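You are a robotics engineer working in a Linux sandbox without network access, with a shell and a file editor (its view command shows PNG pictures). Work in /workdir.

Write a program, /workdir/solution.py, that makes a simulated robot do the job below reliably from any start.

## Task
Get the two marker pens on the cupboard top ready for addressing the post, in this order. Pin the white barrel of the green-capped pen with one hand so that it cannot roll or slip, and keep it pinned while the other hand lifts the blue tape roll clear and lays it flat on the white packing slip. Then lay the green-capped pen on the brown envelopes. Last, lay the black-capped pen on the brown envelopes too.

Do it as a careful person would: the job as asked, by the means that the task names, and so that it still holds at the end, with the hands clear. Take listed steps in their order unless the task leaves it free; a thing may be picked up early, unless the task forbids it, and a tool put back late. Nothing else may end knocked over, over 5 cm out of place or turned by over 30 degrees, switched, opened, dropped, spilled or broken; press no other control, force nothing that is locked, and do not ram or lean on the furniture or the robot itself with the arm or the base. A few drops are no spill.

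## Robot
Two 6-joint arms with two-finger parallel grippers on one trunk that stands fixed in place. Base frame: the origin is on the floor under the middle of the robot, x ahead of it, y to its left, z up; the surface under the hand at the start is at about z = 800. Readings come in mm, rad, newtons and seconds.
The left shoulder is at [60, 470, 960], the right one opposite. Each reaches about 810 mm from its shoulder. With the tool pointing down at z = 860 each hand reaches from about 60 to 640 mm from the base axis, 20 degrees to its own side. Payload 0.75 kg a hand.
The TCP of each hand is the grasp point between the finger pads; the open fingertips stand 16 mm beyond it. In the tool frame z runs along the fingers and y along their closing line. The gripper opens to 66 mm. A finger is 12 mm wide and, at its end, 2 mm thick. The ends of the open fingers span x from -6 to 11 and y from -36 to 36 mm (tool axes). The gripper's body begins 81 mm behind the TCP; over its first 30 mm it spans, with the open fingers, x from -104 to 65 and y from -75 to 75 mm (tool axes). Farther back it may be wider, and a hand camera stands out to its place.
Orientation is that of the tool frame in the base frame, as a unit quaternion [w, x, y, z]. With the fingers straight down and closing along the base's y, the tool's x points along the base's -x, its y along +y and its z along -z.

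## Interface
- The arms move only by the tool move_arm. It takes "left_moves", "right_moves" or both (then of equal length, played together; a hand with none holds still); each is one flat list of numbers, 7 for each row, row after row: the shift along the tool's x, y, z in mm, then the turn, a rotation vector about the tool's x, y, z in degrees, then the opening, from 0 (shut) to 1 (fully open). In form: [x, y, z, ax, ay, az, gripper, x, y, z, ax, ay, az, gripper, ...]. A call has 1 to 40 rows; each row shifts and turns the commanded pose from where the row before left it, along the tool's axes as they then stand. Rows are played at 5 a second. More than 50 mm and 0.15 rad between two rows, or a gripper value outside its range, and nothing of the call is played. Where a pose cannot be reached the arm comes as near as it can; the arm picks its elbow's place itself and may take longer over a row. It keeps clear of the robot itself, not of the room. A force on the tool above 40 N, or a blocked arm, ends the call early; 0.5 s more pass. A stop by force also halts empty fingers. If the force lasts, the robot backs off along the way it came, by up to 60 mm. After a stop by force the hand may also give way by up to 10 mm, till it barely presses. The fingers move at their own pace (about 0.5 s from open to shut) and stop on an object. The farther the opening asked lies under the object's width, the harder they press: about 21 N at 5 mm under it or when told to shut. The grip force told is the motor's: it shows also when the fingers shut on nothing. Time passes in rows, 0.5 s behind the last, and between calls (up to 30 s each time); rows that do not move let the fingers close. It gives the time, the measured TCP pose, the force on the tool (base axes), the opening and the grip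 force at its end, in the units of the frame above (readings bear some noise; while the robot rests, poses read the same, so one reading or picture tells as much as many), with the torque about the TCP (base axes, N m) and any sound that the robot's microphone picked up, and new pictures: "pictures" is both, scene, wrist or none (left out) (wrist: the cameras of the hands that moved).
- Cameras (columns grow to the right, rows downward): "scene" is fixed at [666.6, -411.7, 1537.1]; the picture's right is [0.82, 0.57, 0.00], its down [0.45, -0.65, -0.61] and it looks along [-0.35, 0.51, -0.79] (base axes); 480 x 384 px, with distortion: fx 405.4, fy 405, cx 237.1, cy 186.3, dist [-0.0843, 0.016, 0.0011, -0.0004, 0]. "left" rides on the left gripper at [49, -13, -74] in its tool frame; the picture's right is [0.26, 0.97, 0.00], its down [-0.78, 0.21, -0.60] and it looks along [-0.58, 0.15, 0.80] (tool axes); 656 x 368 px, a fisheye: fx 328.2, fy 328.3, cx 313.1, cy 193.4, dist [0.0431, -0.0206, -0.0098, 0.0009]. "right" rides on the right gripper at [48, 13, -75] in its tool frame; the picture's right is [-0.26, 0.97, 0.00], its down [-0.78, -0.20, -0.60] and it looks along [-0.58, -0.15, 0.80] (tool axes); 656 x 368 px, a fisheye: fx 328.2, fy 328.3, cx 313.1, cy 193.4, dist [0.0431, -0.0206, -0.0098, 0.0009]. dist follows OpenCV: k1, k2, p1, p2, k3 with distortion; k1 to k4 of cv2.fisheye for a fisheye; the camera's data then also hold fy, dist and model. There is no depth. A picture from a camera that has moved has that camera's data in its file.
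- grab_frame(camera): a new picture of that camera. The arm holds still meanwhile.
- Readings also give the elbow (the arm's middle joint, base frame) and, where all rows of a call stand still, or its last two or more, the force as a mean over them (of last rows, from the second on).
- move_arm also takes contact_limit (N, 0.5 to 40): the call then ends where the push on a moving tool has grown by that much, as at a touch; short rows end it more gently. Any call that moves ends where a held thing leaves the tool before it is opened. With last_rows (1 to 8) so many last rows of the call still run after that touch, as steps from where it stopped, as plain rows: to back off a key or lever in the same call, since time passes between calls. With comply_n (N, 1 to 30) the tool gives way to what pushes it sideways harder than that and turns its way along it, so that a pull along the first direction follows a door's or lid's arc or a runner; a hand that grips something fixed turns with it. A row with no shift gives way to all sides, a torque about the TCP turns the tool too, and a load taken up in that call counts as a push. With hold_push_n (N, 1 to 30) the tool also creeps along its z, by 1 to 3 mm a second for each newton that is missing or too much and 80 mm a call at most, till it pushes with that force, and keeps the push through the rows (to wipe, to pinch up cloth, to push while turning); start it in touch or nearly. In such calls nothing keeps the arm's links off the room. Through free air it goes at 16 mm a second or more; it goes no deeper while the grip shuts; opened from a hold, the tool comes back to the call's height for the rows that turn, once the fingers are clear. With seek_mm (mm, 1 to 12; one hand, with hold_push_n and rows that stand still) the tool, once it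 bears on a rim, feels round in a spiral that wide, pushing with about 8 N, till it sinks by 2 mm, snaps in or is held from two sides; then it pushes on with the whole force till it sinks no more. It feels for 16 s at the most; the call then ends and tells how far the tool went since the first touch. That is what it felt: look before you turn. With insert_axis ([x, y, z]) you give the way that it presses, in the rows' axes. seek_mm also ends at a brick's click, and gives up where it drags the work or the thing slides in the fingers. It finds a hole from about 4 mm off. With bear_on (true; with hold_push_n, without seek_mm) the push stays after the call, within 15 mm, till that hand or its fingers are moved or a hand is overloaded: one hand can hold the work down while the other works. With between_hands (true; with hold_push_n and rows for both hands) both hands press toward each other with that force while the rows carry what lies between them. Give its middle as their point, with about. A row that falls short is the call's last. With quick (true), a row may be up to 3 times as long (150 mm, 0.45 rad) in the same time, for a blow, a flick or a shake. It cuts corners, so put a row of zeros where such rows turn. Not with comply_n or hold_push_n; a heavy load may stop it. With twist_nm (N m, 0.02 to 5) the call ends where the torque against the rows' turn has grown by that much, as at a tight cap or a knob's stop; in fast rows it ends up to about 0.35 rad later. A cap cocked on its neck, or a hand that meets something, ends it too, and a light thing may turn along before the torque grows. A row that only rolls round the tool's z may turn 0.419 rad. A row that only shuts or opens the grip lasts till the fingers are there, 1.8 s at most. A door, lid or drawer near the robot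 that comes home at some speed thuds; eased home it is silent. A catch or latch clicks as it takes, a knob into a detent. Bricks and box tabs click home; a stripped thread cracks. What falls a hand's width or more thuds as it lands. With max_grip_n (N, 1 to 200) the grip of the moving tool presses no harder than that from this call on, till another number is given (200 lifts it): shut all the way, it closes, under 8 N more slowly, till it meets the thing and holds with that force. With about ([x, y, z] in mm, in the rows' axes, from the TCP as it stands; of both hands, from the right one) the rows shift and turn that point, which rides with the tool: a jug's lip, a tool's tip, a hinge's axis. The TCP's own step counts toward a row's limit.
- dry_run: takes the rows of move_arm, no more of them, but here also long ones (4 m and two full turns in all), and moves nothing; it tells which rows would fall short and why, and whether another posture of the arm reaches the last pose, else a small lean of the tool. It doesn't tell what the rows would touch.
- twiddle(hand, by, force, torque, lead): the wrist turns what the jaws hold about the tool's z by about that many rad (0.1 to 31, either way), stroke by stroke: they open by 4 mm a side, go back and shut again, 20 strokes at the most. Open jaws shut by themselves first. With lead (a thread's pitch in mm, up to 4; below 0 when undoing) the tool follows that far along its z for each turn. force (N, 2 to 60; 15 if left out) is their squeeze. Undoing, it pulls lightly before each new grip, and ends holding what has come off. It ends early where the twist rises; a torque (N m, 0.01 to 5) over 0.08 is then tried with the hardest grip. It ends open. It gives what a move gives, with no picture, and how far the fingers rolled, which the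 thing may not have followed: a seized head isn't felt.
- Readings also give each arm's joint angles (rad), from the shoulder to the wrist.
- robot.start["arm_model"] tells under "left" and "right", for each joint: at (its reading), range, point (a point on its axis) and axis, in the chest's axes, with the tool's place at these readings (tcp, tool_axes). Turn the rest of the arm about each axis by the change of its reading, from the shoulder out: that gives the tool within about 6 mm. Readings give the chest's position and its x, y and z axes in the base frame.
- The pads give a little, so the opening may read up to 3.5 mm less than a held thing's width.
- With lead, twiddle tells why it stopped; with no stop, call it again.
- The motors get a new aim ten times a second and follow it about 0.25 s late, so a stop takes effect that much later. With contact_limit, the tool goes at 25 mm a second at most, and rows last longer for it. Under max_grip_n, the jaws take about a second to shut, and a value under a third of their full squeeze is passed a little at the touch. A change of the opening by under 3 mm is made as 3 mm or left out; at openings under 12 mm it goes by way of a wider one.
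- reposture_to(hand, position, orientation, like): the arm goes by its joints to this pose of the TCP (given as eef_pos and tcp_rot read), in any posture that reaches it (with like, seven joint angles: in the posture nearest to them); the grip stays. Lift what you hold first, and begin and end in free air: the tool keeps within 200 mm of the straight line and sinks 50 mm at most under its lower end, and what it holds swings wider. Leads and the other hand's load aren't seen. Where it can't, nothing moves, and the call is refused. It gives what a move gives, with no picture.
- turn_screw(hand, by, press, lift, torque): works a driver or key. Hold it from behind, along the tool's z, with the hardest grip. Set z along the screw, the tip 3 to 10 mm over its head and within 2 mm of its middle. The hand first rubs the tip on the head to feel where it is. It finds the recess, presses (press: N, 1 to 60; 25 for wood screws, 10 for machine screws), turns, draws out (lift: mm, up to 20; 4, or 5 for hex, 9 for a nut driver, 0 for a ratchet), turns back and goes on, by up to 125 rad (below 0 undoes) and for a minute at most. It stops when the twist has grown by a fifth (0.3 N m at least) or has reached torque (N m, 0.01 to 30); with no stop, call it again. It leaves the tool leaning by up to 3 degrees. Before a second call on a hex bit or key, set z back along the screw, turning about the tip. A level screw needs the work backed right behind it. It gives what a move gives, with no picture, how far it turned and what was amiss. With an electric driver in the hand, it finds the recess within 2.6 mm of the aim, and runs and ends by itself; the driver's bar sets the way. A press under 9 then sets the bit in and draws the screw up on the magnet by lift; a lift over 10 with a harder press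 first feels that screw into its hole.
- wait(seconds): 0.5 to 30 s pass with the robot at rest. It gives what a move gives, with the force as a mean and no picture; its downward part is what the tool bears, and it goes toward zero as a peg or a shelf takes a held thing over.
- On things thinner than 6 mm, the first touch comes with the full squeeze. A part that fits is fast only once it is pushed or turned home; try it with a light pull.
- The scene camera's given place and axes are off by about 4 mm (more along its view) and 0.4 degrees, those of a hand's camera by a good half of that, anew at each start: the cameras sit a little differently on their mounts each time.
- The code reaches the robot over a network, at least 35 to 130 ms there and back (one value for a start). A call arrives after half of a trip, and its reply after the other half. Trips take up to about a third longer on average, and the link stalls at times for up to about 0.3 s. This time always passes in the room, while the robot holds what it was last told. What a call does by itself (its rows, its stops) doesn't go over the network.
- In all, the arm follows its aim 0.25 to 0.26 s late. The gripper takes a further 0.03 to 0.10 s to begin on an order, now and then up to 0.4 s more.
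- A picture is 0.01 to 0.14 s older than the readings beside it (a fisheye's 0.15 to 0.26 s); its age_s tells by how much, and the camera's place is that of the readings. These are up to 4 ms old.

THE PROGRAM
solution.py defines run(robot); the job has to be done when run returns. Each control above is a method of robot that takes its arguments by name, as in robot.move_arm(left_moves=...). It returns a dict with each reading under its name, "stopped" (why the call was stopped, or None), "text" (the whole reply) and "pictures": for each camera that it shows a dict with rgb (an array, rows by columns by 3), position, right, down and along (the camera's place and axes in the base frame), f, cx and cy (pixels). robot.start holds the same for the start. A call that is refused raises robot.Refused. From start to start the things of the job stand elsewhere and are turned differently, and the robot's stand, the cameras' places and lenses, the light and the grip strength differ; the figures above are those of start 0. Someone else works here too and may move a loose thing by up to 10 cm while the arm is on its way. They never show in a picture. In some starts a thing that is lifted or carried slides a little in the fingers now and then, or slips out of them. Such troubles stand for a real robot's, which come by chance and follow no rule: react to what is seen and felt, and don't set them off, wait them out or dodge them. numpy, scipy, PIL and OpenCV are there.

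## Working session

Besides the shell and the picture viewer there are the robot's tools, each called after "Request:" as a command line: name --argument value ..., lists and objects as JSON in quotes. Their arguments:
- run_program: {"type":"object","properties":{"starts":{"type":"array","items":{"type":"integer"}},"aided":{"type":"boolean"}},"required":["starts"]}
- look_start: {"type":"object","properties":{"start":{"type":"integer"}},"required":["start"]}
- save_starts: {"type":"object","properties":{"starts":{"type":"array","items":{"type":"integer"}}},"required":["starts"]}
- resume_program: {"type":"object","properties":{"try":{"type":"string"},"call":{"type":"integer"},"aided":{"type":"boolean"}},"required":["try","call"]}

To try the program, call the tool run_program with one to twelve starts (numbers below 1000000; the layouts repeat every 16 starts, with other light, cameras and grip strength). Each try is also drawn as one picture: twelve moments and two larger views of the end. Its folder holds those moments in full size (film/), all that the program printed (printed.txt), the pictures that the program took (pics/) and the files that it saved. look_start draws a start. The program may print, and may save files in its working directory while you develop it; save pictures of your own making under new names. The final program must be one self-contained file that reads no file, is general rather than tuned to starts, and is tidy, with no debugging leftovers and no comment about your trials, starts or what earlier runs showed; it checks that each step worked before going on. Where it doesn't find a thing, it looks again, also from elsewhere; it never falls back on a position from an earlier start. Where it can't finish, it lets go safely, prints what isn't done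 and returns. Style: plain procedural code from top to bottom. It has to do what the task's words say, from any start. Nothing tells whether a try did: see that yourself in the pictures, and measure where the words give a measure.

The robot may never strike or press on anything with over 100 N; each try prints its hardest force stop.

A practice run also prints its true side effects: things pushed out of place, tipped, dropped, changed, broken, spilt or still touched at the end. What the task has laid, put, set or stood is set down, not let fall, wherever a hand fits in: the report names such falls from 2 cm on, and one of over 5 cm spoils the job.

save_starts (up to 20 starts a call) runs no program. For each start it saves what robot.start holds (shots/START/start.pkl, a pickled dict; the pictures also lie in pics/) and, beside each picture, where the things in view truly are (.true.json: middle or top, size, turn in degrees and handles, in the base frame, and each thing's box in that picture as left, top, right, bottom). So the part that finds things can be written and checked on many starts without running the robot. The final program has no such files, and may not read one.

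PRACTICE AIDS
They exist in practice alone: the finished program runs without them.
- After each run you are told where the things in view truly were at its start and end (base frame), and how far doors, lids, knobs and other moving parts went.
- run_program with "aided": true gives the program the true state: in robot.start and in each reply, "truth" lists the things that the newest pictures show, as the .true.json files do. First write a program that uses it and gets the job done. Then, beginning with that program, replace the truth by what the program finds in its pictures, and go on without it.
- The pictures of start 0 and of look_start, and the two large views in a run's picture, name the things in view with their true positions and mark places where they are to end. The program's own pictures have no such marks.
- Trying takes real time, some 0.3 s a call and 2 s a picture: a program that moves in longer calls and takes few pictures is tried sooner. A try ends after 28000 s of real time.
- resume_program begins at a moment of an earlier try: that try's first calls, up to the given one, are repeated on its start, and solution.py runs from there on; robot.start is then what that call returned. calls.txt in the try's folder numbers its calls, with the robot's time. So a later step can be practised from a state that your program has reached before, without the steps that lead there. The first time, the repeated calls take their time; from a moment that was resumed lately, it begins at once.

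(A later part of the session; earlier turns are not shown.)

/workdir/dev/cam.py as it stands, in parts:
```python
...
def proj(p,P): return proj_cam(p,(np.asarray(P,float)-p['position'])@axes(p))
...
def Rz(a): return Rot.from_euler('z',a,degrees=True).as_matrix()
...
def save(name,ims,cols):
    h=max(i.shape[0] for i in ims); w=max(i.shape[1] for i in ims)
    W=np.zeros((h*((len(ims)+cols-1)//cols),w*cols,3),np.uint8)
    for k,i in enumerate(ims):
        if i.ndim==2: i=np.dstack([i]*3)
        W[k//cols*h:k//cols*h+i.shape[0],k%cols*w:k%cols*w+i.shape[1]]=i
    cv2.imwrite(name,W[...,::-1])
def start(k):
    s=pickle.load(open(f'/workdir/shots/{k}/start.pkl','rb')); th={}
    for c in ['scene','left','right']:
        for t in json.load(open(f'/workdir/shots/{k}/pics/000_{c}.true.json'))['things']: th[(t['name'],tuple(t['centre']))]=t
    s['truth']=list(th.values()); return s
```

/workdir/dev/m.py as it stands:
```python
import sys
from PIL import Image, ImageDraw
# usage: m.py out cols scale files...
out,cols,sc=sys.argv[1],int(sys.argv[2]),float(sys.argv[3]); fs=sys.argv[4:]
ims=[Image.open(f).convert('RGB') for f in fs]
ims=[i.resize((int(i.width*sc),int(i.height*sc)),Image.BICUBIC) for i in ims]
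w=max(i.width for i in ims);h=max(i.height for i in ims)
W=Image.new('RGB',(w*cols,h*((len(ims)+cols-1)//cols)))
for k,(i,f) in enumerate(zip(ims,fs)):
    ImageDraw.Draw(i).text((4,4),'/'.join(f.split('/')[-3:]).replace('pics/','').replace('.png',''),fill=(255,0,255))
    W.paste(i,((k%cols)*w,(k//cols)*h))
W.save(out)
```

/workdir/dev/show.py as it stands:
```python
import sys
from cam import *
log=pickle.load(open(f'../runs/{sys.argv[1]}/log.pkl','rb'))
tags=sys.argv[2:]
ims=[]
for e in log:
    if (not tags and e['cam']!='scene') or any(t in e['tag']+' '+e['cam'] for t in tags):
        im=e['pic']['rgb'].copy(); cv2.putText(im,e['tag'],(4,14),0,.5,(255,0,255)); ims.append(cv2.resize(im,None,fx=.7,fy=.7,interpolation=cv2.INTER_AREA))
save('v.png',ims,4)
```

```bash
cd /workdir && cat dev/aided.py
```

```text
import itertools, pickle
from types import SimpleNamespace
import numpy as np
from scipy.spatial.transform import Rotation

UP = np.array([0., 0., 1.])
TABLE = 800.
OPEN = 66.
SHOULDER = {'left': np.array([60., 470., 960.]), 'right': np.array([60., -470., 960.])}
UPPER_ARM, FOREARM, HAND = 306., 300., 200.
REACH = 592.
TIP = np.array([2.5, 0., 16.])
LOG = []
CALLS = []

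def turn(axis, angle):
    return Rotation.from_rotvec(np.asarray(axis, float) * angle).as_matrix()
def unit(v):
    return v / (np.linalg.norm(v) + 1e-12)
def wrap(a):
    return (a + np.pi) % (2 * np.pi) - np.pi
def bearing(v):
    return np.arctan2(v[1], v[0])
def level(a):
    return np.array([np.cos(a), np.sin(a), 0.])
def tool_axes(heading, pitch=0., roll=0.):
    return turn(UP, heading) @ turn([1, 0, 0], roll) @ turn([0, 1, 0], -pitch) @ np.diag([1., -1., -1.])
def posture(hand, p, R):
    arm = p - HAND * R[:, 2] - SHOULDER[hand]
    d = np.linalg.norm(arm)
    dip = np.arccos(min(1., (d * d + FOREARM ** 2 - UPPER_ARM ** 2) / (2 * d * FOREARM)))
    rise = np.arcsin(arm[2] / d) - dip
    fore = level(bearing(arm)) * np.cos(rise) + UP * np.sin(rise)
    hinge = np.cross(fore, R[:, 2])
    return d, bearing(arm), np.arctan2(-hinge @ -R[:, 0], hinge @ R[:, 1])
def reachable(hand, p, R, reach=REACH):
    d, _, twist = posture(hand, p, R)
    return 250 < d < reach and abs(twist) < 2.8
def lean_and_spin(hand, p, R):
    axis = np.cross(UP, -R[:, 2])
    lean = unit(axis) * np.arccos(np.clip(-R[2, 2], -1, 1))
    spin = bearing(turn(lean, -1) @ R[:, 0])
    _, azimuth, twist = posture(hand, p, R)
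    near = azimuth - twist + np.pi
    return lean, near + wrap(spin - near)
def pose(bot, hand):
    w, x, y, z = bot.last[hand + '_tcp_rot']
    return np.array(bot.last[hand + '_eef_pos'], float), Rotation.from_quat([x, y, z, w]).as_matrix()
def play(bot, hand, rows, **options):
    rows = [float(v) for row in rows for v in [*row, bot.opening[hand] / OPEN]]
    bot.last = bot.robot.move_arm(**{hand + '_moves': rows}, **options)
    CALLS.append((hand, rows, {k: v for k, v in bot.last.items() if k not in ('pictures', 'truth', 'text')}))
    pickle.dump(({k: v for k, v in bot.robot.start.items() if k != 'pictures'}, CALLS), open('calls.pkl', 'wb'))
    if bot.last['stopped']: print('   STOPPED', bot.last['stopped'])
    return bot.last['stopped']
def glide(bot, hand, p, R, step=25., **options):
    p0, R0 = pose(bot, hand)
    (lean0, spin0), (lean1, spin1) = lean_and_spin(hand, p0, R0), lean_and_spin(hand, p, R)
    n = int(min(40, 1 + max(np.linalg.norm(p - p0) / step, (abs(spin1 - spin0) + np.linalg.norm(lean1 - lean0)) / 0.12)))
    rows, before = [], R0
    for s in np.arange(1, n + 1) / n:
        now = turn(lean0 + s * (lean1 - lean0), 1) @ tool_axes(spin0 + s * (spin1 - spin0))
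        rows.append([*before.T @ (p - p0) / n, *Rotation.from_matrix(before.T @ now).as_rotvec(degrees=True)])
        before = now
    return play(bot, hand, rows, **options)
def go(bot, hand, p, R, within=4., tries=5, **options):
    errs = []
    for _ in range(tries):
        stopped = glide(bot, hand, p, R, **options)
        e = pose(bot, hand)[0] - p
        errs.append(e.round(1).tolist())
        if stopped or np.linalg.norm(e) < within:
            break
    print('  go', hand, p.round(0), 'd %.0f tw %.2f (%.2f)' % (posture(hand, p, R)[0], posture(hand, p, R)[2], bot.last[hand + '_joint angles'][6]), errs, 'F', bot.last[hand + '_contact_force'])
    return stopped
def grip(bot, hand, width):
    bot.opening[hand] = width
    play(bot, hand, [[0] * 6] * 3)
    print('  grip', hand, width, bot.last[hand + '_width'], bot.last[hand + '_finger_force'], 'F', bot.last[hand + '_mean force'], bot.last[hand + '_eef_pos'])
def snap(bot, cam, tag):
    r = bot.robot.grab_frame(camera=cam)
    for t in r['truth']:
        bot.truth[name_of(bot, t)] = t
    LOG.append(dict(tag=tag, cam=cam, pic=r['pictures'][cam], read={k: v for k, v in bot.last.items() if k not in ('pictures', 'truth', 'text')}, truth=dict(bot.truth)))
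    pickle.dump(LOG, open('log.pkl', 'wb'))
def name_of(bot, t):
    if t['name'] != 'marker pen':
        return {'masking tape': 'tape', 'packing slip': 'slip', 'bundle of envelopes': 'envelopes'}.get(t['name'], t['name'])
    return min(('green', 'black'), key=lambda k: np.linalg.norm(np.array(t['centre']) - bot.truth[k]['centre']) - (60 if k == bot.moving else 0))
def where(bot, k):
    t = bot.truth[k]
    return np.array(t['centre']), np.radians(t['yaw'])
def park(bot, hand):
    p, R = pose(bot, hand)
    if p[2] < 900:
        go(bot, hand, within_reach(hand, p + UP * (915 - p[2]), R), R, 15)
    go(bot, hand, np.array([230., 200. * np.sign(SHOULDER[hand][1]), 1020.]), tool_axes(np.pi), 20, step=40)
def within_reach(hand, p, R):
    p = p.copy()
    while posture(hand, p, R)[0] > REACH + 3:
        p -= 2 * level(posture(hand, p, R)[1])
    return p
RAY = {'left': unit(np.array([-46., 13., 90.])), 'right': unit(np.array([-46., -13., 90.]))}
def approach(bot, hand, p, R, aim, width, tag):
    bot.opening[hand] = OPEN
    look = within_reach(hand, aim - R @ (TIP + 95 * RAY[hand]), R)
    go(bot, hand, look, R, 6, step=40)
    snap(bot, hand, tag + ' hover')
    go(bot, hand, p + 32 * UP, R, 2)
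    snap(bot, hand, tag + ' near')
    bot.opening[hand] = width
    go(bot, hand, p + 6 * UP, R, 2, step=8)
    go(bot, hand, p, R, 1.2, step=4)
    snap(bot, hand, tag + ' at')
def pen_pose(point, heading, pitch, roll=0., gap=3.):
    R = tool_axes(heading, pitch, roll)
    low = min((R @ (TIP + [sx, sy, 0]))[2] for sx in (-5.5, 5.5) for sy in (-20, 20))
    height = gap - 9 - low
    side = R @ TIP
    p = point + UP * height - (side - R[:, 2] * (side[2] + height) / R[2, 2]) * [1, 1, 0]
    return p, R
def lays(hand, spot, axis, pitch, along):
    out = []
    for flip, skew, shift in itertools.product((0, np.pi), np.radians([0, -10, 10, -20, 20] + ([-40, 40] if hand == 'left' else [])), (0, -12, 12, -24, 24)):
        heading = axis + flip + skew
        p, R = pen_pose(spot + shift * level(axis) + along * level(heading), heading, pitch)
        if reachable(hand, p + 30 * UP, R):
            out.append((abs(skew) * 3 + abs(shift) / 40 + max(0, posture(hand, p, R)[0] - 540) / 50, p, R))
    return sorted(out, key=lambda o: o[0])
def picks(hand, centre, axis):
    out = []
    for flip, skew, pitch, along, roll in itertools.product((0, np.pi), (0, -10, 10, -20, 20, -30, 30), (-20, -10, 0, 10, 20, 30, 37), (0, -10, 10, -20, 20), (0, -6, 6, -12, 12)):
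        heading = axis + flip + np.radians(skew)
        p, R = pen_pose(centre + along * level(axis + flip), heading, np.radians(pitch), np.radians(roll), 2.)
        if reachable(hand, p + 30 * UP, R):
            out.append((abs(roll) / 5 + max(0, pitch - 30) / 12 + abs(skew) / 10 + abs(pitch - 12) / 25 + abs(along) / 20 + max(0, posture(hand, p, R)[0] - 560) / 40, p, R, np.radians(pitch), along, (skew, roll)))
    return sorted(out, key=lambda o: o[0])
def move_pen(bot, hand, name, spot, axis):
    centre, yaw = where(bot, name)
    for cost, p, R, pitch, along, skew in picks(hand, centre, yaw):
        lay = lays(hand, spot, axis, pitch, along)
        if lay: break
    else:
        return False
    print(name, hand, 'cost %.1f pitch %.0f along %d skew %s' % (cost, np.degrees(pitch), along, skew), 'lay cost %.1f' % lay[0][0])
    approach(bot, hand, p, R, centre, 50, name)
    grip(bot, hand, 0)
    snap(bot, hand, name + ' gripped')
    bot.moving = name
    go(bot, hand, p + 40 * UP, R, 5, step=10)
    snap(bot, hand, name + ' lifted')
    _, q, Q = lay[0]
    mid = np.array([*q[:2], p[2] + 40])
    go(bot, hand, (mid + p + 40 * UP) / 2, R, 10, tries=1)
    snap(bot, hand, name + ' carried')
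    go(bot, hand, mid, Q, 4)
    snap(bot, hand, name + ' over')
    go(bot, hand, q + 6 * UP, Q, 2, step=8)
    go(bot, hand, q - 2 * UP, Q, 1.5, tries=2, step=4)
    grip(bot, hand, 36)
    go(bot, hand, q + 35 * UP, Q, 5, step=10)
    bot.opening[hand] = OPEN
    go(bot, hand, within_reach(hand, spot - Q @ (TIP + 110 * RAY[hand]), Q), Q, 10)
    snap(bot, hand, name + ' laid')
    park(bot, hand)
    snap(bot, 'scene', name + ' laid')
    bot.moving = None
    print(name, 'at', bot.truth[name], 'aim', spot.round(0))
    return True

def run(robot):
    bot = SimpleNamespace(robot=robot, last=robot.start, opening={'left': OPEN, 'right': OPEN}, truth={}, moving=None)
    pens = sorted([t for t in robot.start['truth'] if t['name'] == 'marker pen'], key=lambda t: t['centre'][0])
    LOG.clear(); CALLS.clear()
    bot.truth = {'green': pens[0], 'black': pens[1]}
    park(bot, 'left'); park(bot, 'right')
    snap(bot, 'scene', 'survey')
    centre, yaw = where(bot, 'green')
    point = centre - 36 * level(yaw)
    p, R = next(o for o in (pen_pose(point, yaw, np.radians(a), gap=4) for a in (15, 20, 25, 30, 35)) if reachable('right', o[0] + 30 * UP, o[1], 570))
    approach(bot, 'right', p, R, centre, 50, 'pin')
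    grip(bot, 'right', 0)
    for k in range(3):
        glide(bot, 'right', pose(bot, 'right')[0] - 3 * UP, pose(bot, 'right')[1])
        print('  press', bot.last['right_eef_pos'], bot.last['right_contact_force'])
    snap(bot, 'right', 'pin pressed')
    print(bot.truth['green'])
    tape, _ = where(bot, 'tape')
    tilt = turn(np.cross(UP, level(yaw)), np.radians(bot.truth['tape']['tilt']))
    side = yaw + np.radians(20)
    R = tilt @ tool_axes(side + np.pi / 2)
    p = tape + tilt @ (47 * level(side) - 7 * UP) - R @ TIP
    approach(bot, 'left', p, R, tape + 15 * level(side), 42, 'tape')
    grip(bot, 'left', 0)
    snap(bot, 'left', 'tape gripped')
    go(bot, 'left', p + 35 * UP, R, 5, step=10)
    snap(bot, 'left', 'tape lifted')
    snap(bot, 'scene', 'tape lifted')
    print('  pin', bot.last['right_eef_pos'], bot.last['right_contact_force'])
    slip, _ = where(bot, 'slip')
    side = bearing(SHOULDER['left'] - slip)
    Q = tool_axes(side + np.pi / 2)
    q = slip + 47 * level(side) + 5.5 * UP - Q @ TIP
    go(bot, 'left', q + 35 * UP, Q, 4)
    snap(bot, 'left', 'tape over')
    snap(bot, 'scene', 'tape over')
    go(bot, 'left', q + 6 * UP, Q, 2, step=8)
    go(bot, 'left', q - 2 * UP, Q, 1.5, tries=2, step=4)
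    grip(bot, 'left', 42)
    go(bot, 'left', q + 40 * UP, Q, 5, step=10)
    bot.opening['left'] = OPEN
    go(bot, 'left', within_reach('left', slip - Q @ (TIP + 150 * RAY['left']), Q), Q, 10)
    snap(bot, 'left', 'tape laid')
    park(bot, 'left')
    snap(bot, 'scene', 'tape laid')
    print('  pin', bot.last['right_eef_pos'], bot.last['right_contact_force'], bot.truth['green'], bot.truth['tape'], slip)
    grip(bot, 'right', 50)
    p, R = pose(bot, 'right')
    go(bot, 'right', p + 40 * UP, R, 5, step=10)
    for name, s in (('green', 1), ('black', -1)):
        env, axis = where(bot, 'envelopes')
        across = level(axis + np.pi / 2)
        across *= np.sign(across @ (SHOULDER['right'] - env))
        spot = env + s * 23 * across + 16 * UP
        if not move_pen(bot, 'right', name, spot, axis):
            move_pen(bot, 'left', name, centre + [0, 20, 0], np.pi / 2) and move_pen(bot, 'right', name, spot, axis)
```

```bash
cd /workdir && python dev/m.py dev/v.png 4 1 $(for k in 16 17 18 19 20 21 22 23 24 25 26 27 28 29 30 31; do echo shots/$k/pics/000_scene.png; done) && python dev/m.py dev/v2.png 4 1 $(for k in 32 33 34 35 36 37 38 39 40 41 42 43 44 45 46 47; do echo shots/$k/pics/000_scene.png; done); cat shots/16/pics/000_scene.true.json | head -c 3000
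```

```text
{"time_s": 0.0, "things": [{"name": "marker pen", "centre": [400.0, 39.0, 809.0], "size": [135.0, 20.0, 18.0], "yaw": 90.0, "tilt": 0, "foot_top_z": [800.0, 818.0], "box": [227, 181, 246, 230]}, {"name": "masking tape", "centre": [401.0, 98.0, 822.0], "size": [112.0, 112.0, 25.0], "yaw": -89.0, "tilt": 11, "foot_top_z": [797.0, 847.0], "box": [213, 195, 267, 248]}, {"name": "packing slip", "centre": [554.0, 229.0, 800.0], "size": [105.0, 148.0, 0.0], "yaw": 1.0, "tilt": 0, "foot_top_z": [800.0, 800.0], "box": [143, 256, 208, 336]}, {"name": "bundle of envelopes", "centre": [429.0, -128.0, 807.0], "size": [224.0, 114.0, 14.0], "yaw": -7.0, "tilt": 0, "foot_top_z": [800.0, 814.0], "box": [164, 140, 257, 179]}, {"name": "marker pen", "centre": [619.0, -43.0, 809.0], "size": [135.0, 20.0, 18.0], "yaw": 101.0, "tilt": 0, "foot_top_z": [800.0, 818.0], "box": [126, 172, 146, 216]}, {"name": "sponge", "centre": [440.0, -300.0, 816.0], "corners": [[477.0, -339.0, 803.0], [462.0, -251.0, 803.0], [403.0, -261.0, 803.0], [418.0, -349.0, 817.0]], "top_z": 832.0, "box": [182, 102, 214, 133]}, {"name": "right packing cupboard door", "centre": [307.0, -153.0, 640.0], "handles": [[260.0, 73.0, 670.0]], "moves": "turns", "axis": [0.0, 0.0, 1.0], "pivot": [298.0, -429.0, 640.0], "now": 0.0, "shut_open": [0.0, 108.0], "box": [240, 113, 300, 247]}]}
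```

View /workdir/dev/v.png

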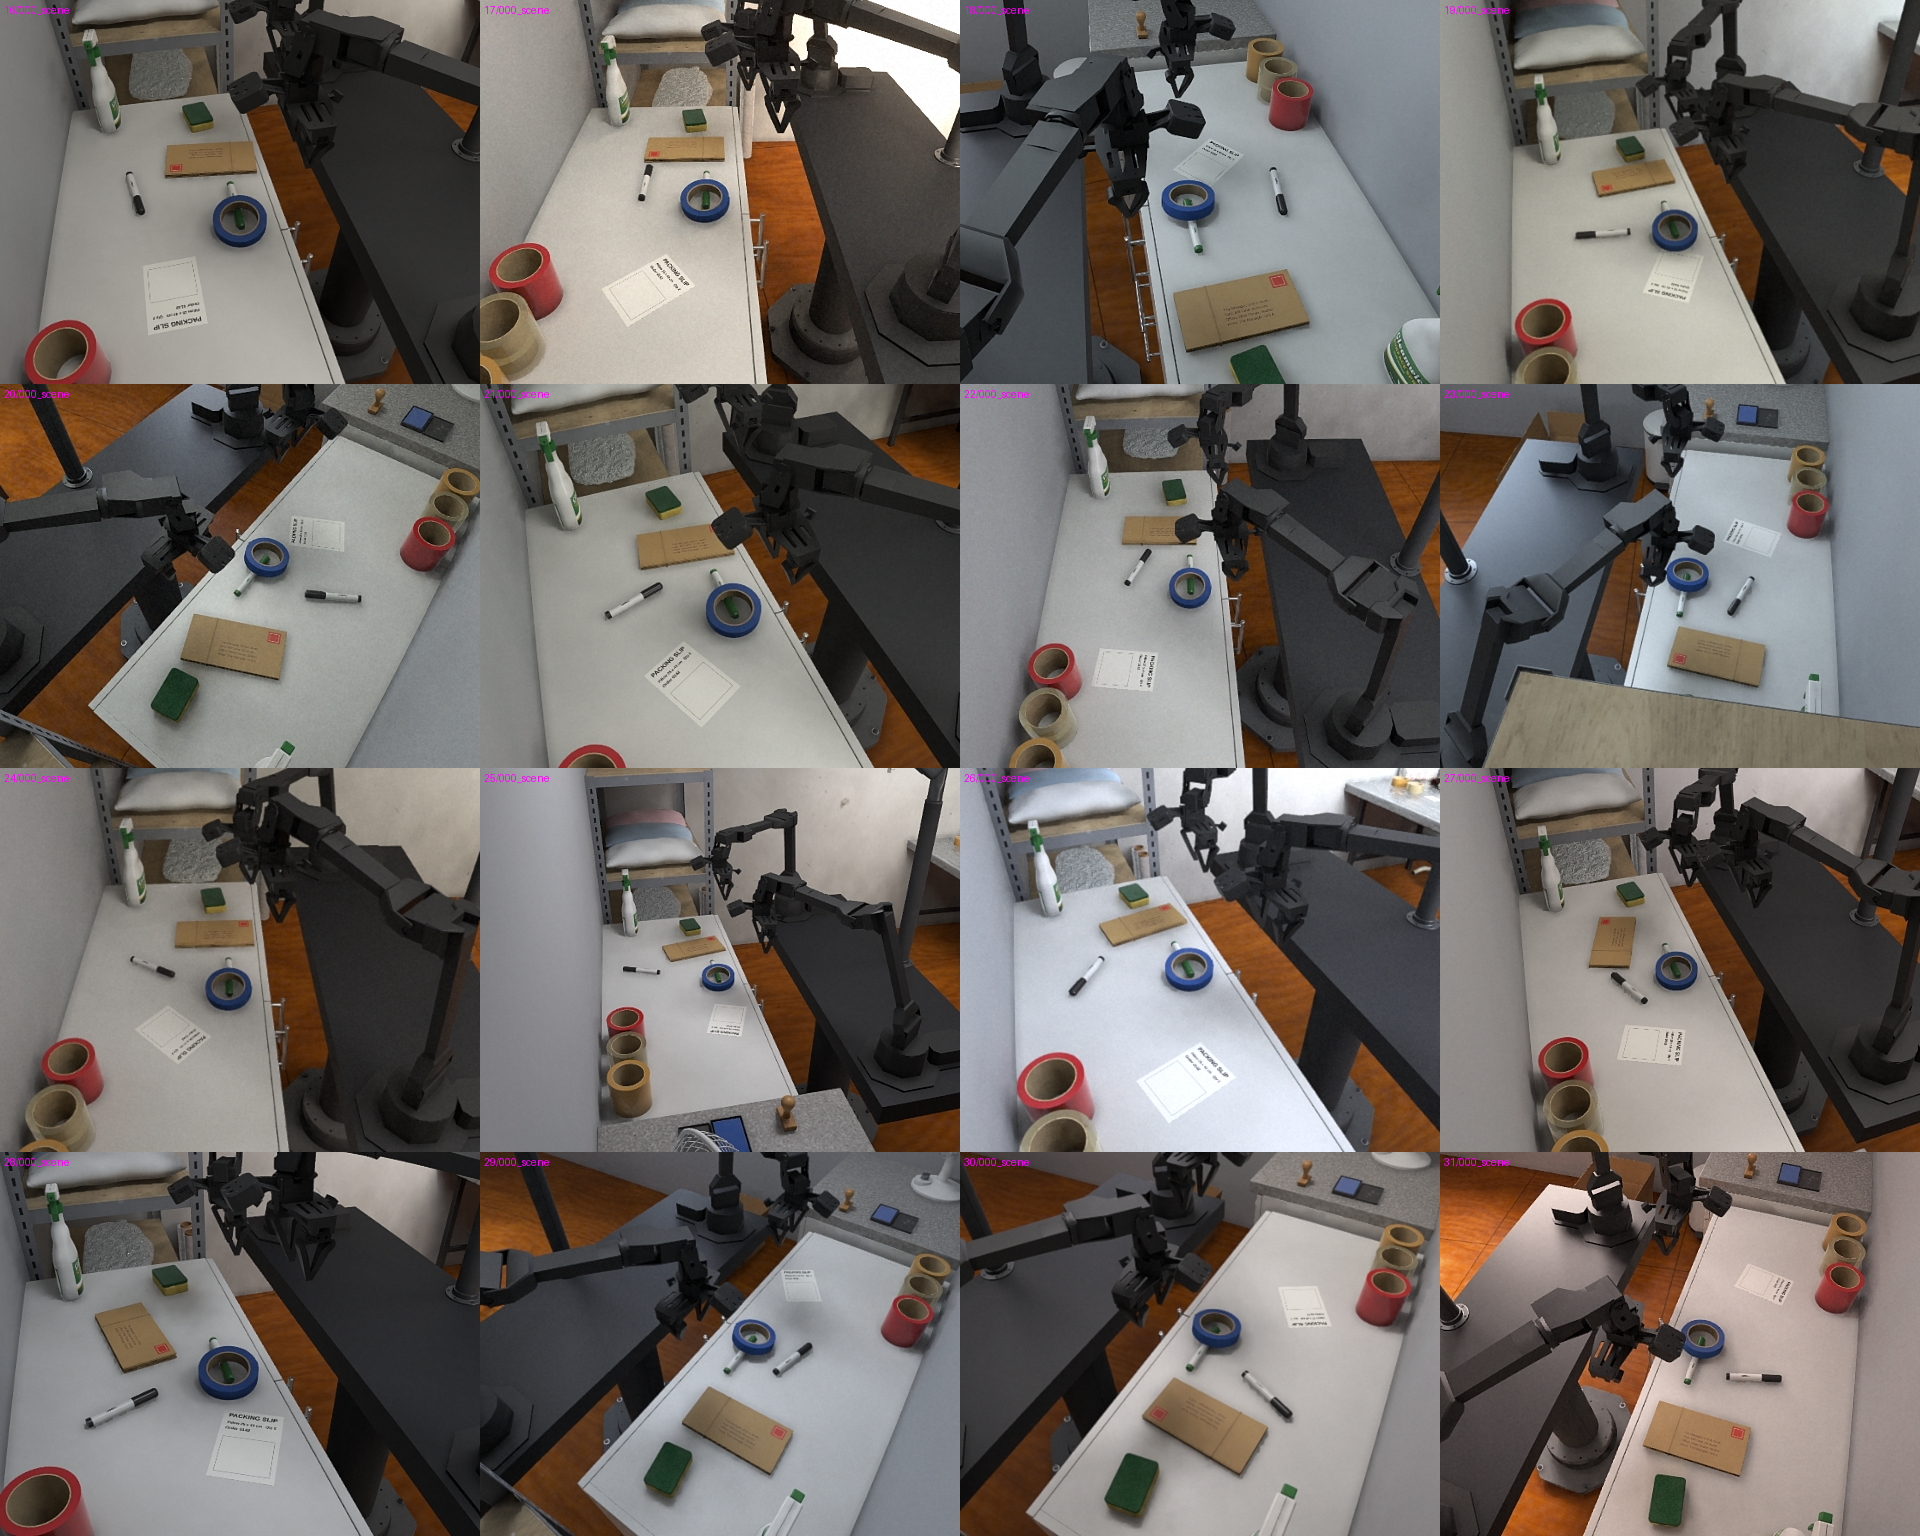

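View /workdir/dev/v2.png

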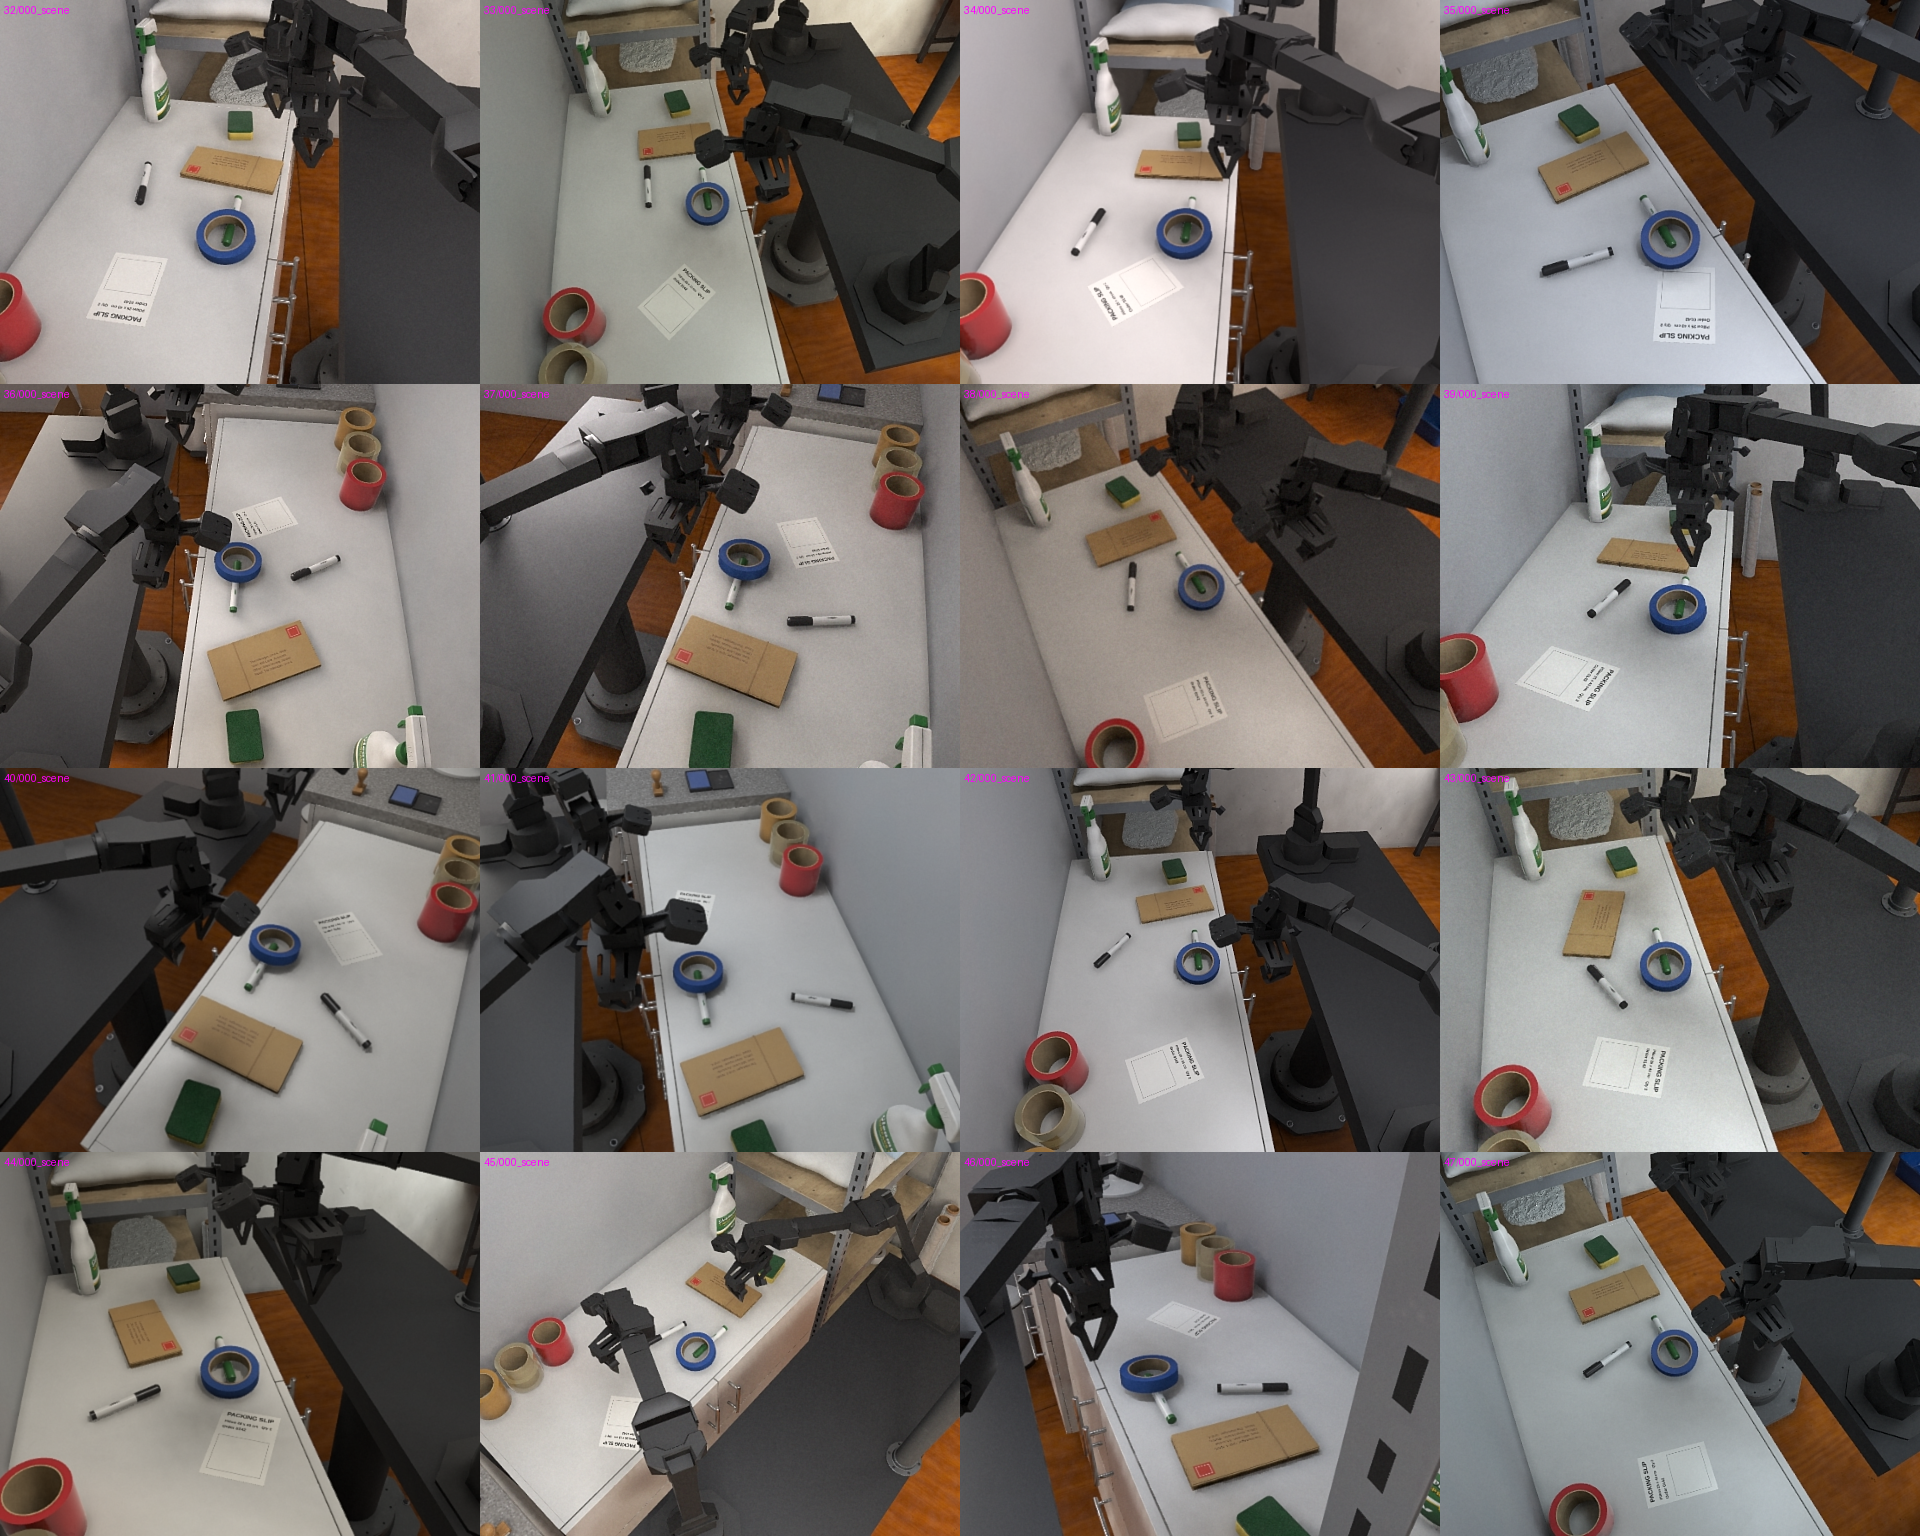

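```bash
cd /workdir/dev && python show.py 004_start9 && cp v.png v2.png && python show.py 004_start12
```

```text
(no output)
```

View /workdir/dev/v2.png

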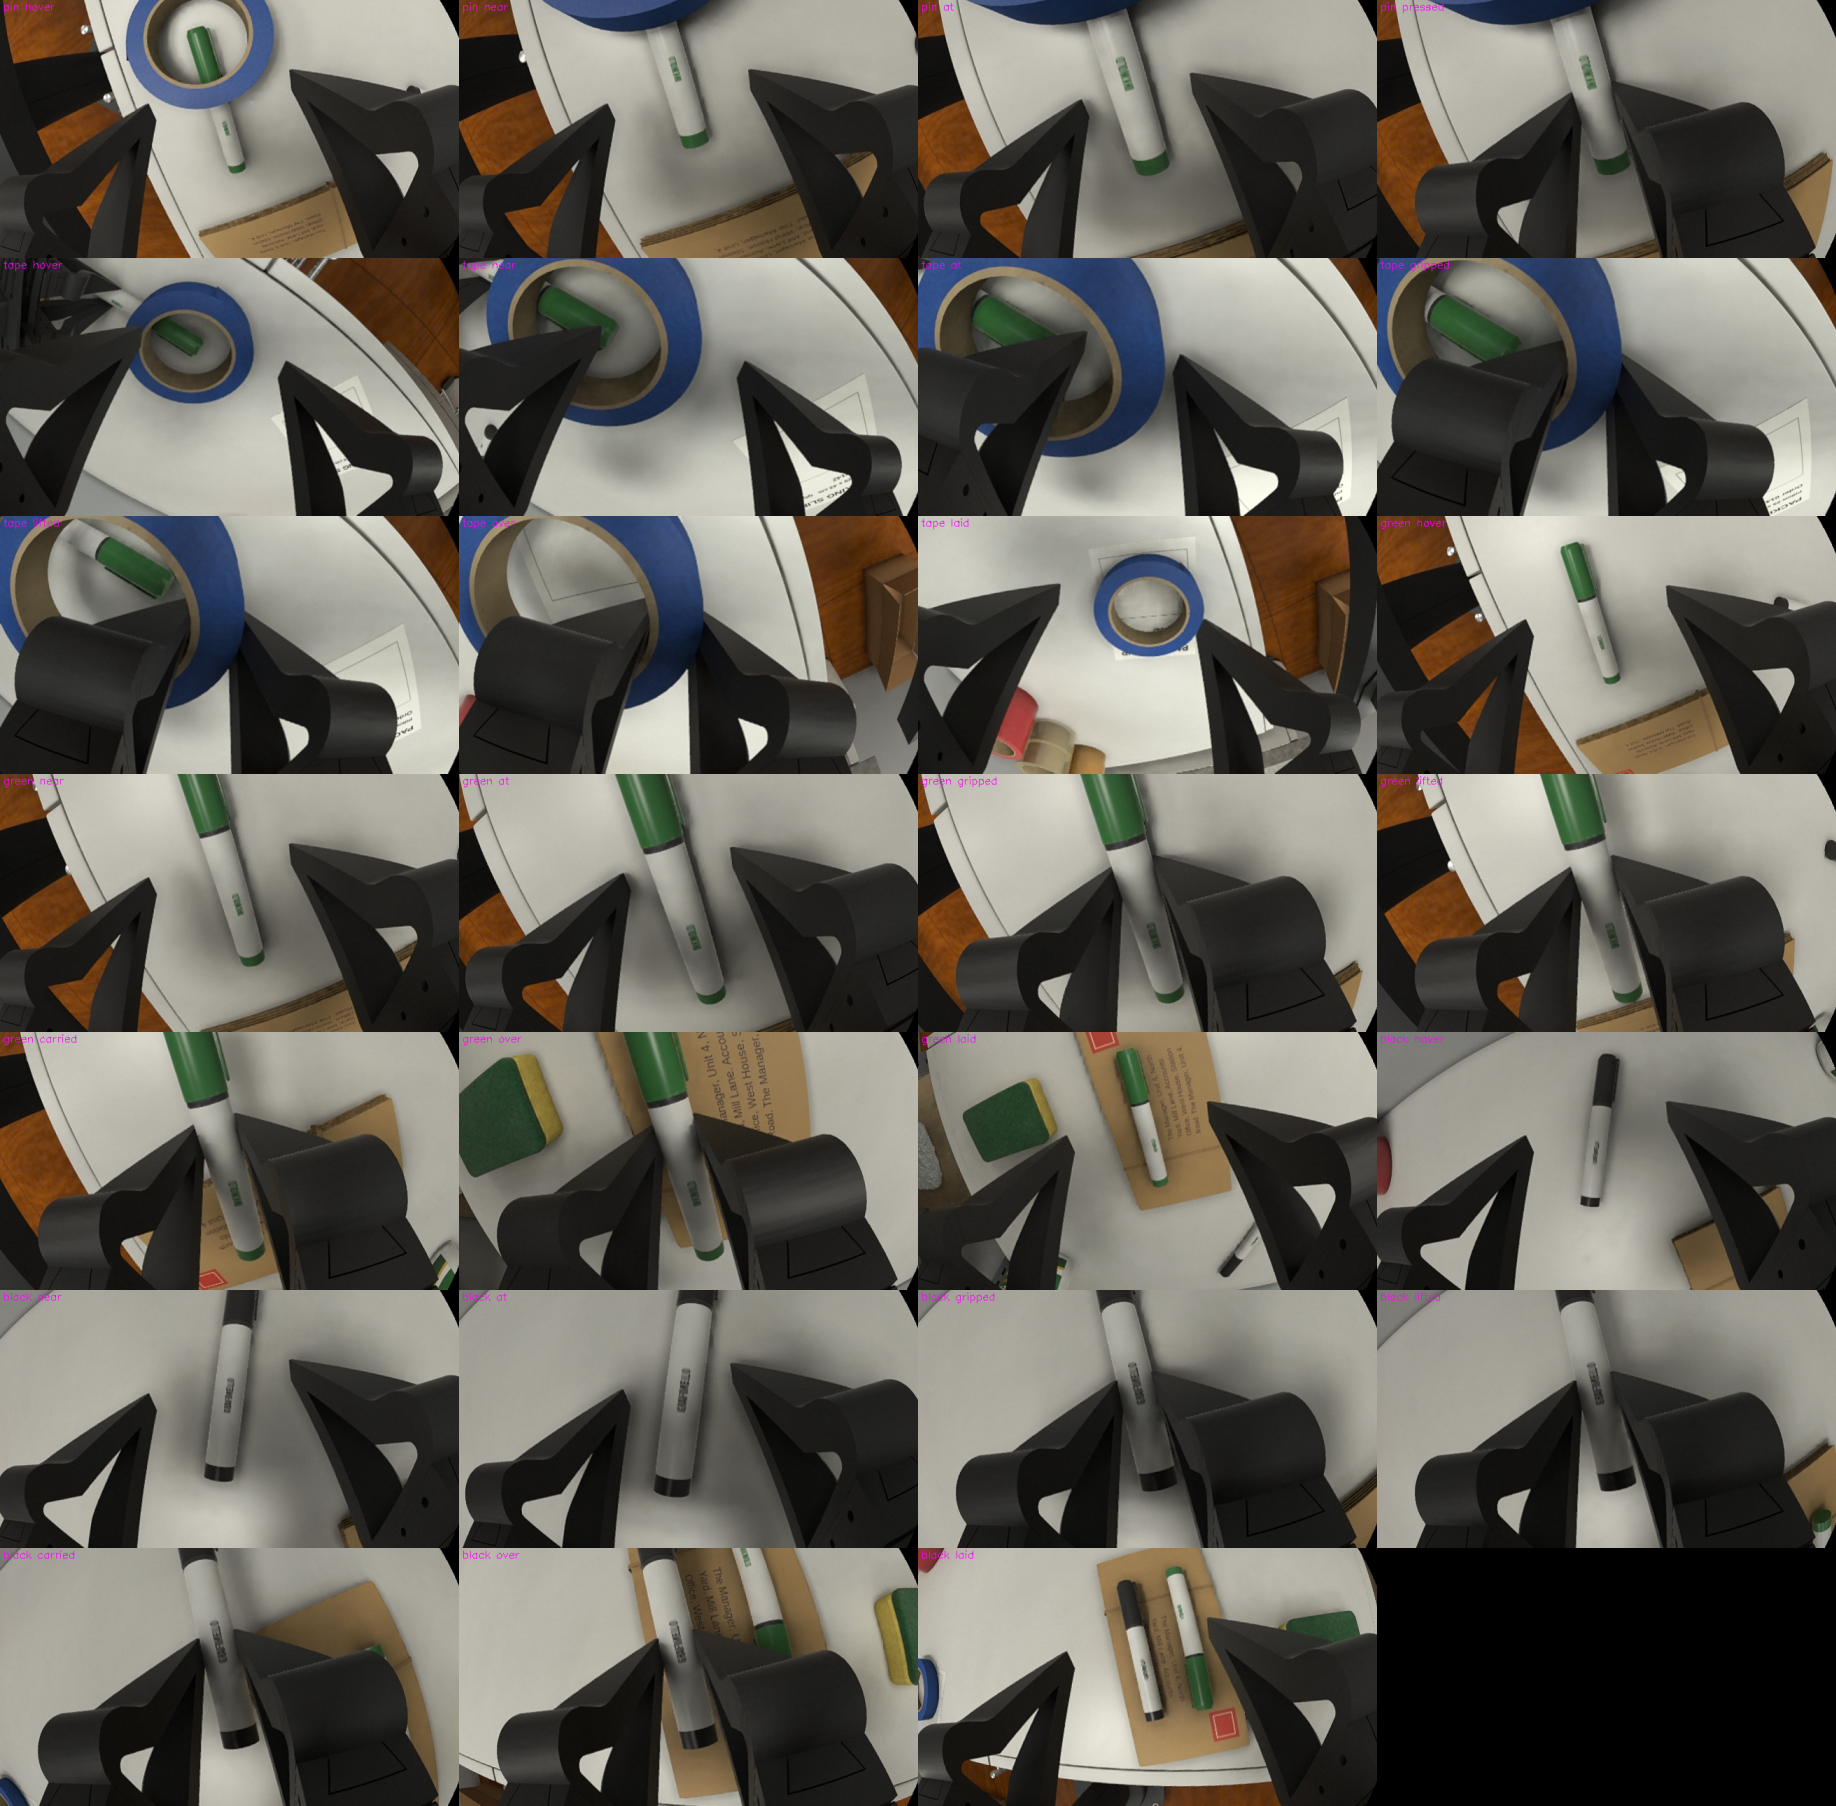

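```bash
cd /workdir/dev && cat > stats.py <<'E'
from cam import *
def balance(rgb):
    im=rgb.astype(np.float32)+4
    v=im.mean(2); sat=1-im.min(2)/im.max(2)
    m=(sat<.25); m&=v>np.percentile(v[m],60); m&=im.max(2)<254
    w=np.median(im[m]/v[m][:,None],0)
    return im/w, np.median(v[m])
def at(im,uv): return cv2.remap(im,uv[None,:,0].astype(np.float32),uv[None,:,1].astype(np.float32),cv2.INTER_LINEAR)[0]
out={}
for k in range(56):
    s=start(k); p=s['pictures']['scene']; im,white=balance(p['rgb'])
    T={}
    pens=sorted([t for t in s['truth'] if t['name']=='marker pen'],key=lambda t:t['centre'][0])
    for t in s['truth']: T[t['name']]=t
    def pts(t,P): return np.array(t['centre'])+np.array(P,float)@Rz(t['yaw']).T
    a=np.linspace(0,6.28,30)
    S={'gcap':pts(pens[0],[[x,0,0] for x in (40,45,50,55,60)]),'bcap':pts(pens[1],[[x,0,0] for x in (30,40,50,60)]),'barrel':pts(pens[1],[[x,0,0] for x in (-50,-40,-5,0,5)]),
       'bplug':pts(pens[1],[[-64,0,0]]),'gplug':pts(pens[0],[[-64,0,0]]),
       'tape':np.array(T['masking tape']['centre'])+np.c_[49*np.cos(a),49*np.sin(a),12.5+0*a]@Rot.from_euler('x',-11,degrees=True).as_matrix().T,
       'env':pts(T['bundle of envelopes'],[[x,y,7] for x in range(-90,91,30) for y in (-40,0,40)]),
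       'slip':pts(T['packing slip'],[[x,y,0] for x in range(-20,21,10) for y in (-40,-30,-20)]),
       'table':pts(T['packing slip'],[[x,y,0] for x in (-65,65) for y in (-40,0,40)]),
       'floor':np.array([[x,y,800] for x in (230,240,250) for y in (-100,0,100,200)],float)}
    if 'sponge' in T: S['sponge']=np.array([T['sponge']['centre']])+[0,0,16]
    for n,P in S.items():
        c=np.median(at(im,proj(p,P)),0); L=np.log(c)
        out.setdefault(n,[]).append([L[0]-L[1],L[2]-L[1],c.mean()/white])
    print(k,round(white),end='; ')
print()
np.set_printoptions(precision=2,suppress=True,linewidth=200)
for n,v in out.items():
    v=np.array(v); print(n.ljust(7),'R-G',np.percentile(v[:,0],[2,10,50,90,98]),'B-G',np.percentile(v[:,1],[2,10,50,90,98]),'V',np.percentile(v[:,2],[2,10,50,90,98]))
print(np.percentile(np.array(out['slip'])-np.array(out['table']),[5,25,50,75,95],axis=0))
E
python stats.py
python - <<'E'
import sys; sys.path.insert(0,'/workdir/dev')
from cam import *
ims=[]
for k in (5,21,28,35,46,25,38,34):
    s=start(k); p=s['pictures']['scene']; t=[t for t in s['truth'] if t['name']=='packing slip'][0]
    g=np.stack(np.meshgrid(np.arange(-80,80,.5),np.arange(100,-100,-.5)),-1); P=np.array(t['centre'])+np.dstack([g,0*g[...,0]])@Rz(t['yaw']).T
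    uv=proj(p,P).astype(np.float32); ims.append(cv2.remap(p['rgb'],uv,None,cv2.INTER_CUBIC))
for k in (0,2,3,5,7,12,13,14):
    s=start(k); p=s['pictures']['left']; t=[t for t in s['truth'] if t['name']=='packing slip'][0]
    g=np.stack(np.meshgrid(np.arange(-80,80,.5),np.arange(100,-100,-.5)),-1); P=np.array(t['centre'])+np.dstack([g,0*g[...,0]])@Rz(t['yaw']).T
    uv=proj(p,P).astype(np.float32); ims.append(cv2.remap(p['rgb'],uv,None,cv2.INTER_CUBIC))
save('/workdir/dev/v.png',ims,6)
E
```

```text
0 203; 1 175; 2 168; 3 159; 4 199; 5 165; 6 182; 7 170; 8 190; 9 184; 10 148; 11 166; 12 211; 13 155; 14 161; 15 183; 16 154; 17 194; 18 161; 19 176; 20 162; 21 164; 22 165; 23 158; 24 154; 25 170; 26 219; 27 164; 28 160; 29 171; 30 180; 31 173; 32 191; 33 158; 34 213; 35 179; 36 179; 37 168; 38 152; 39 183; 40 164; 41 167; 42 168; 43 190; 44 168; 45 181; 46 160; 47 160; 48 182; 49 181; 50 152; 51 167; 52 169; 53 173; 54 179; 55 142; 
gcap    R-G [-0.58 -0.54 -0.43 -0.22 -0.02] B-G [-0.55 -0.53 -0.43  0.4   0.46] V [0.21 0.25 0.36 0.51 0.68]
bcap    R-G [-0.02 -0.01  0.01  0.03  0.06] B-G [-0.03 -0.01  0.01  0.03  0.04] V [0.18 0.22 0.25 0.53 0.95]
barrel  R-G [-0.01 -0.01 -0.    0.01  0.01] B-G [-0.02 -0.01 -0.    0.01  0.01] V [0.6  0.68 0.96 1.13 1.18]
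bplug   R-G [-0.02 -0.01 -0.    0.02  0.05] B-G [-0.03 -0.02 -0.    0.01  0.05] V [0.19 0.23 0.64 0.99 1.1 ]
gplug   R-G [-0.33 -0.28 -0.04 -0.    0.01] B-G [-0.37 -0.25 -0.04 -0.   -0.  ] V [0.28 0.34 0.74 1.1  1.18]
tape    R-G [-0.4  -0.35 -0.29 -0.11  0.01] B-G [0.09 0.27 0.46 0.52 0.55] V [0.37 0.38 0.46 0.59 0.7 ]
env     R-G [0.16 0.18 0.2  0.22 0.22] B-G [-0.37 -0.36 -0.34 -0.29 -0.28] V [0.6  0.61 0.67 0.74 0.75]
slip    R-G [-0.   -0.    0.    0.01  0.01] B-G [-0.02 -0.02 -0.01 -0.   -0.  ] V [0.96 1.03 1.19 1.24 1.29]
table   R-G [-0.01 -0.01  0.    0.    0.01] B-G [-0.01 -0.01  0.    0.01  0.01] V [0.83 0.96 1.04 1.11 1.16]
floor   R-G [0.07 0.15 0.54 0.62 0.64] B-G [-1.12 -1.06 -0.81 -0.21 -0.02] V [0.16 0.2  0.31 0.47 0.65]
sponge  R-G [-0.6  -0.57 -0.36 -0.17  0.1 ] B-G [-0.44 -0.41 -0.27 -0.19 -0.01] V [0.13 0.23 0.31 0.39 0.7 ]
[[-0.01 -0.02  0.02]
 [-0.   -0.01  0.09]
 [ 0.   -0.01  0.13]
 [ 0.   -0.01  0.15]
 [ 0.01 -0.    0.18]]
```

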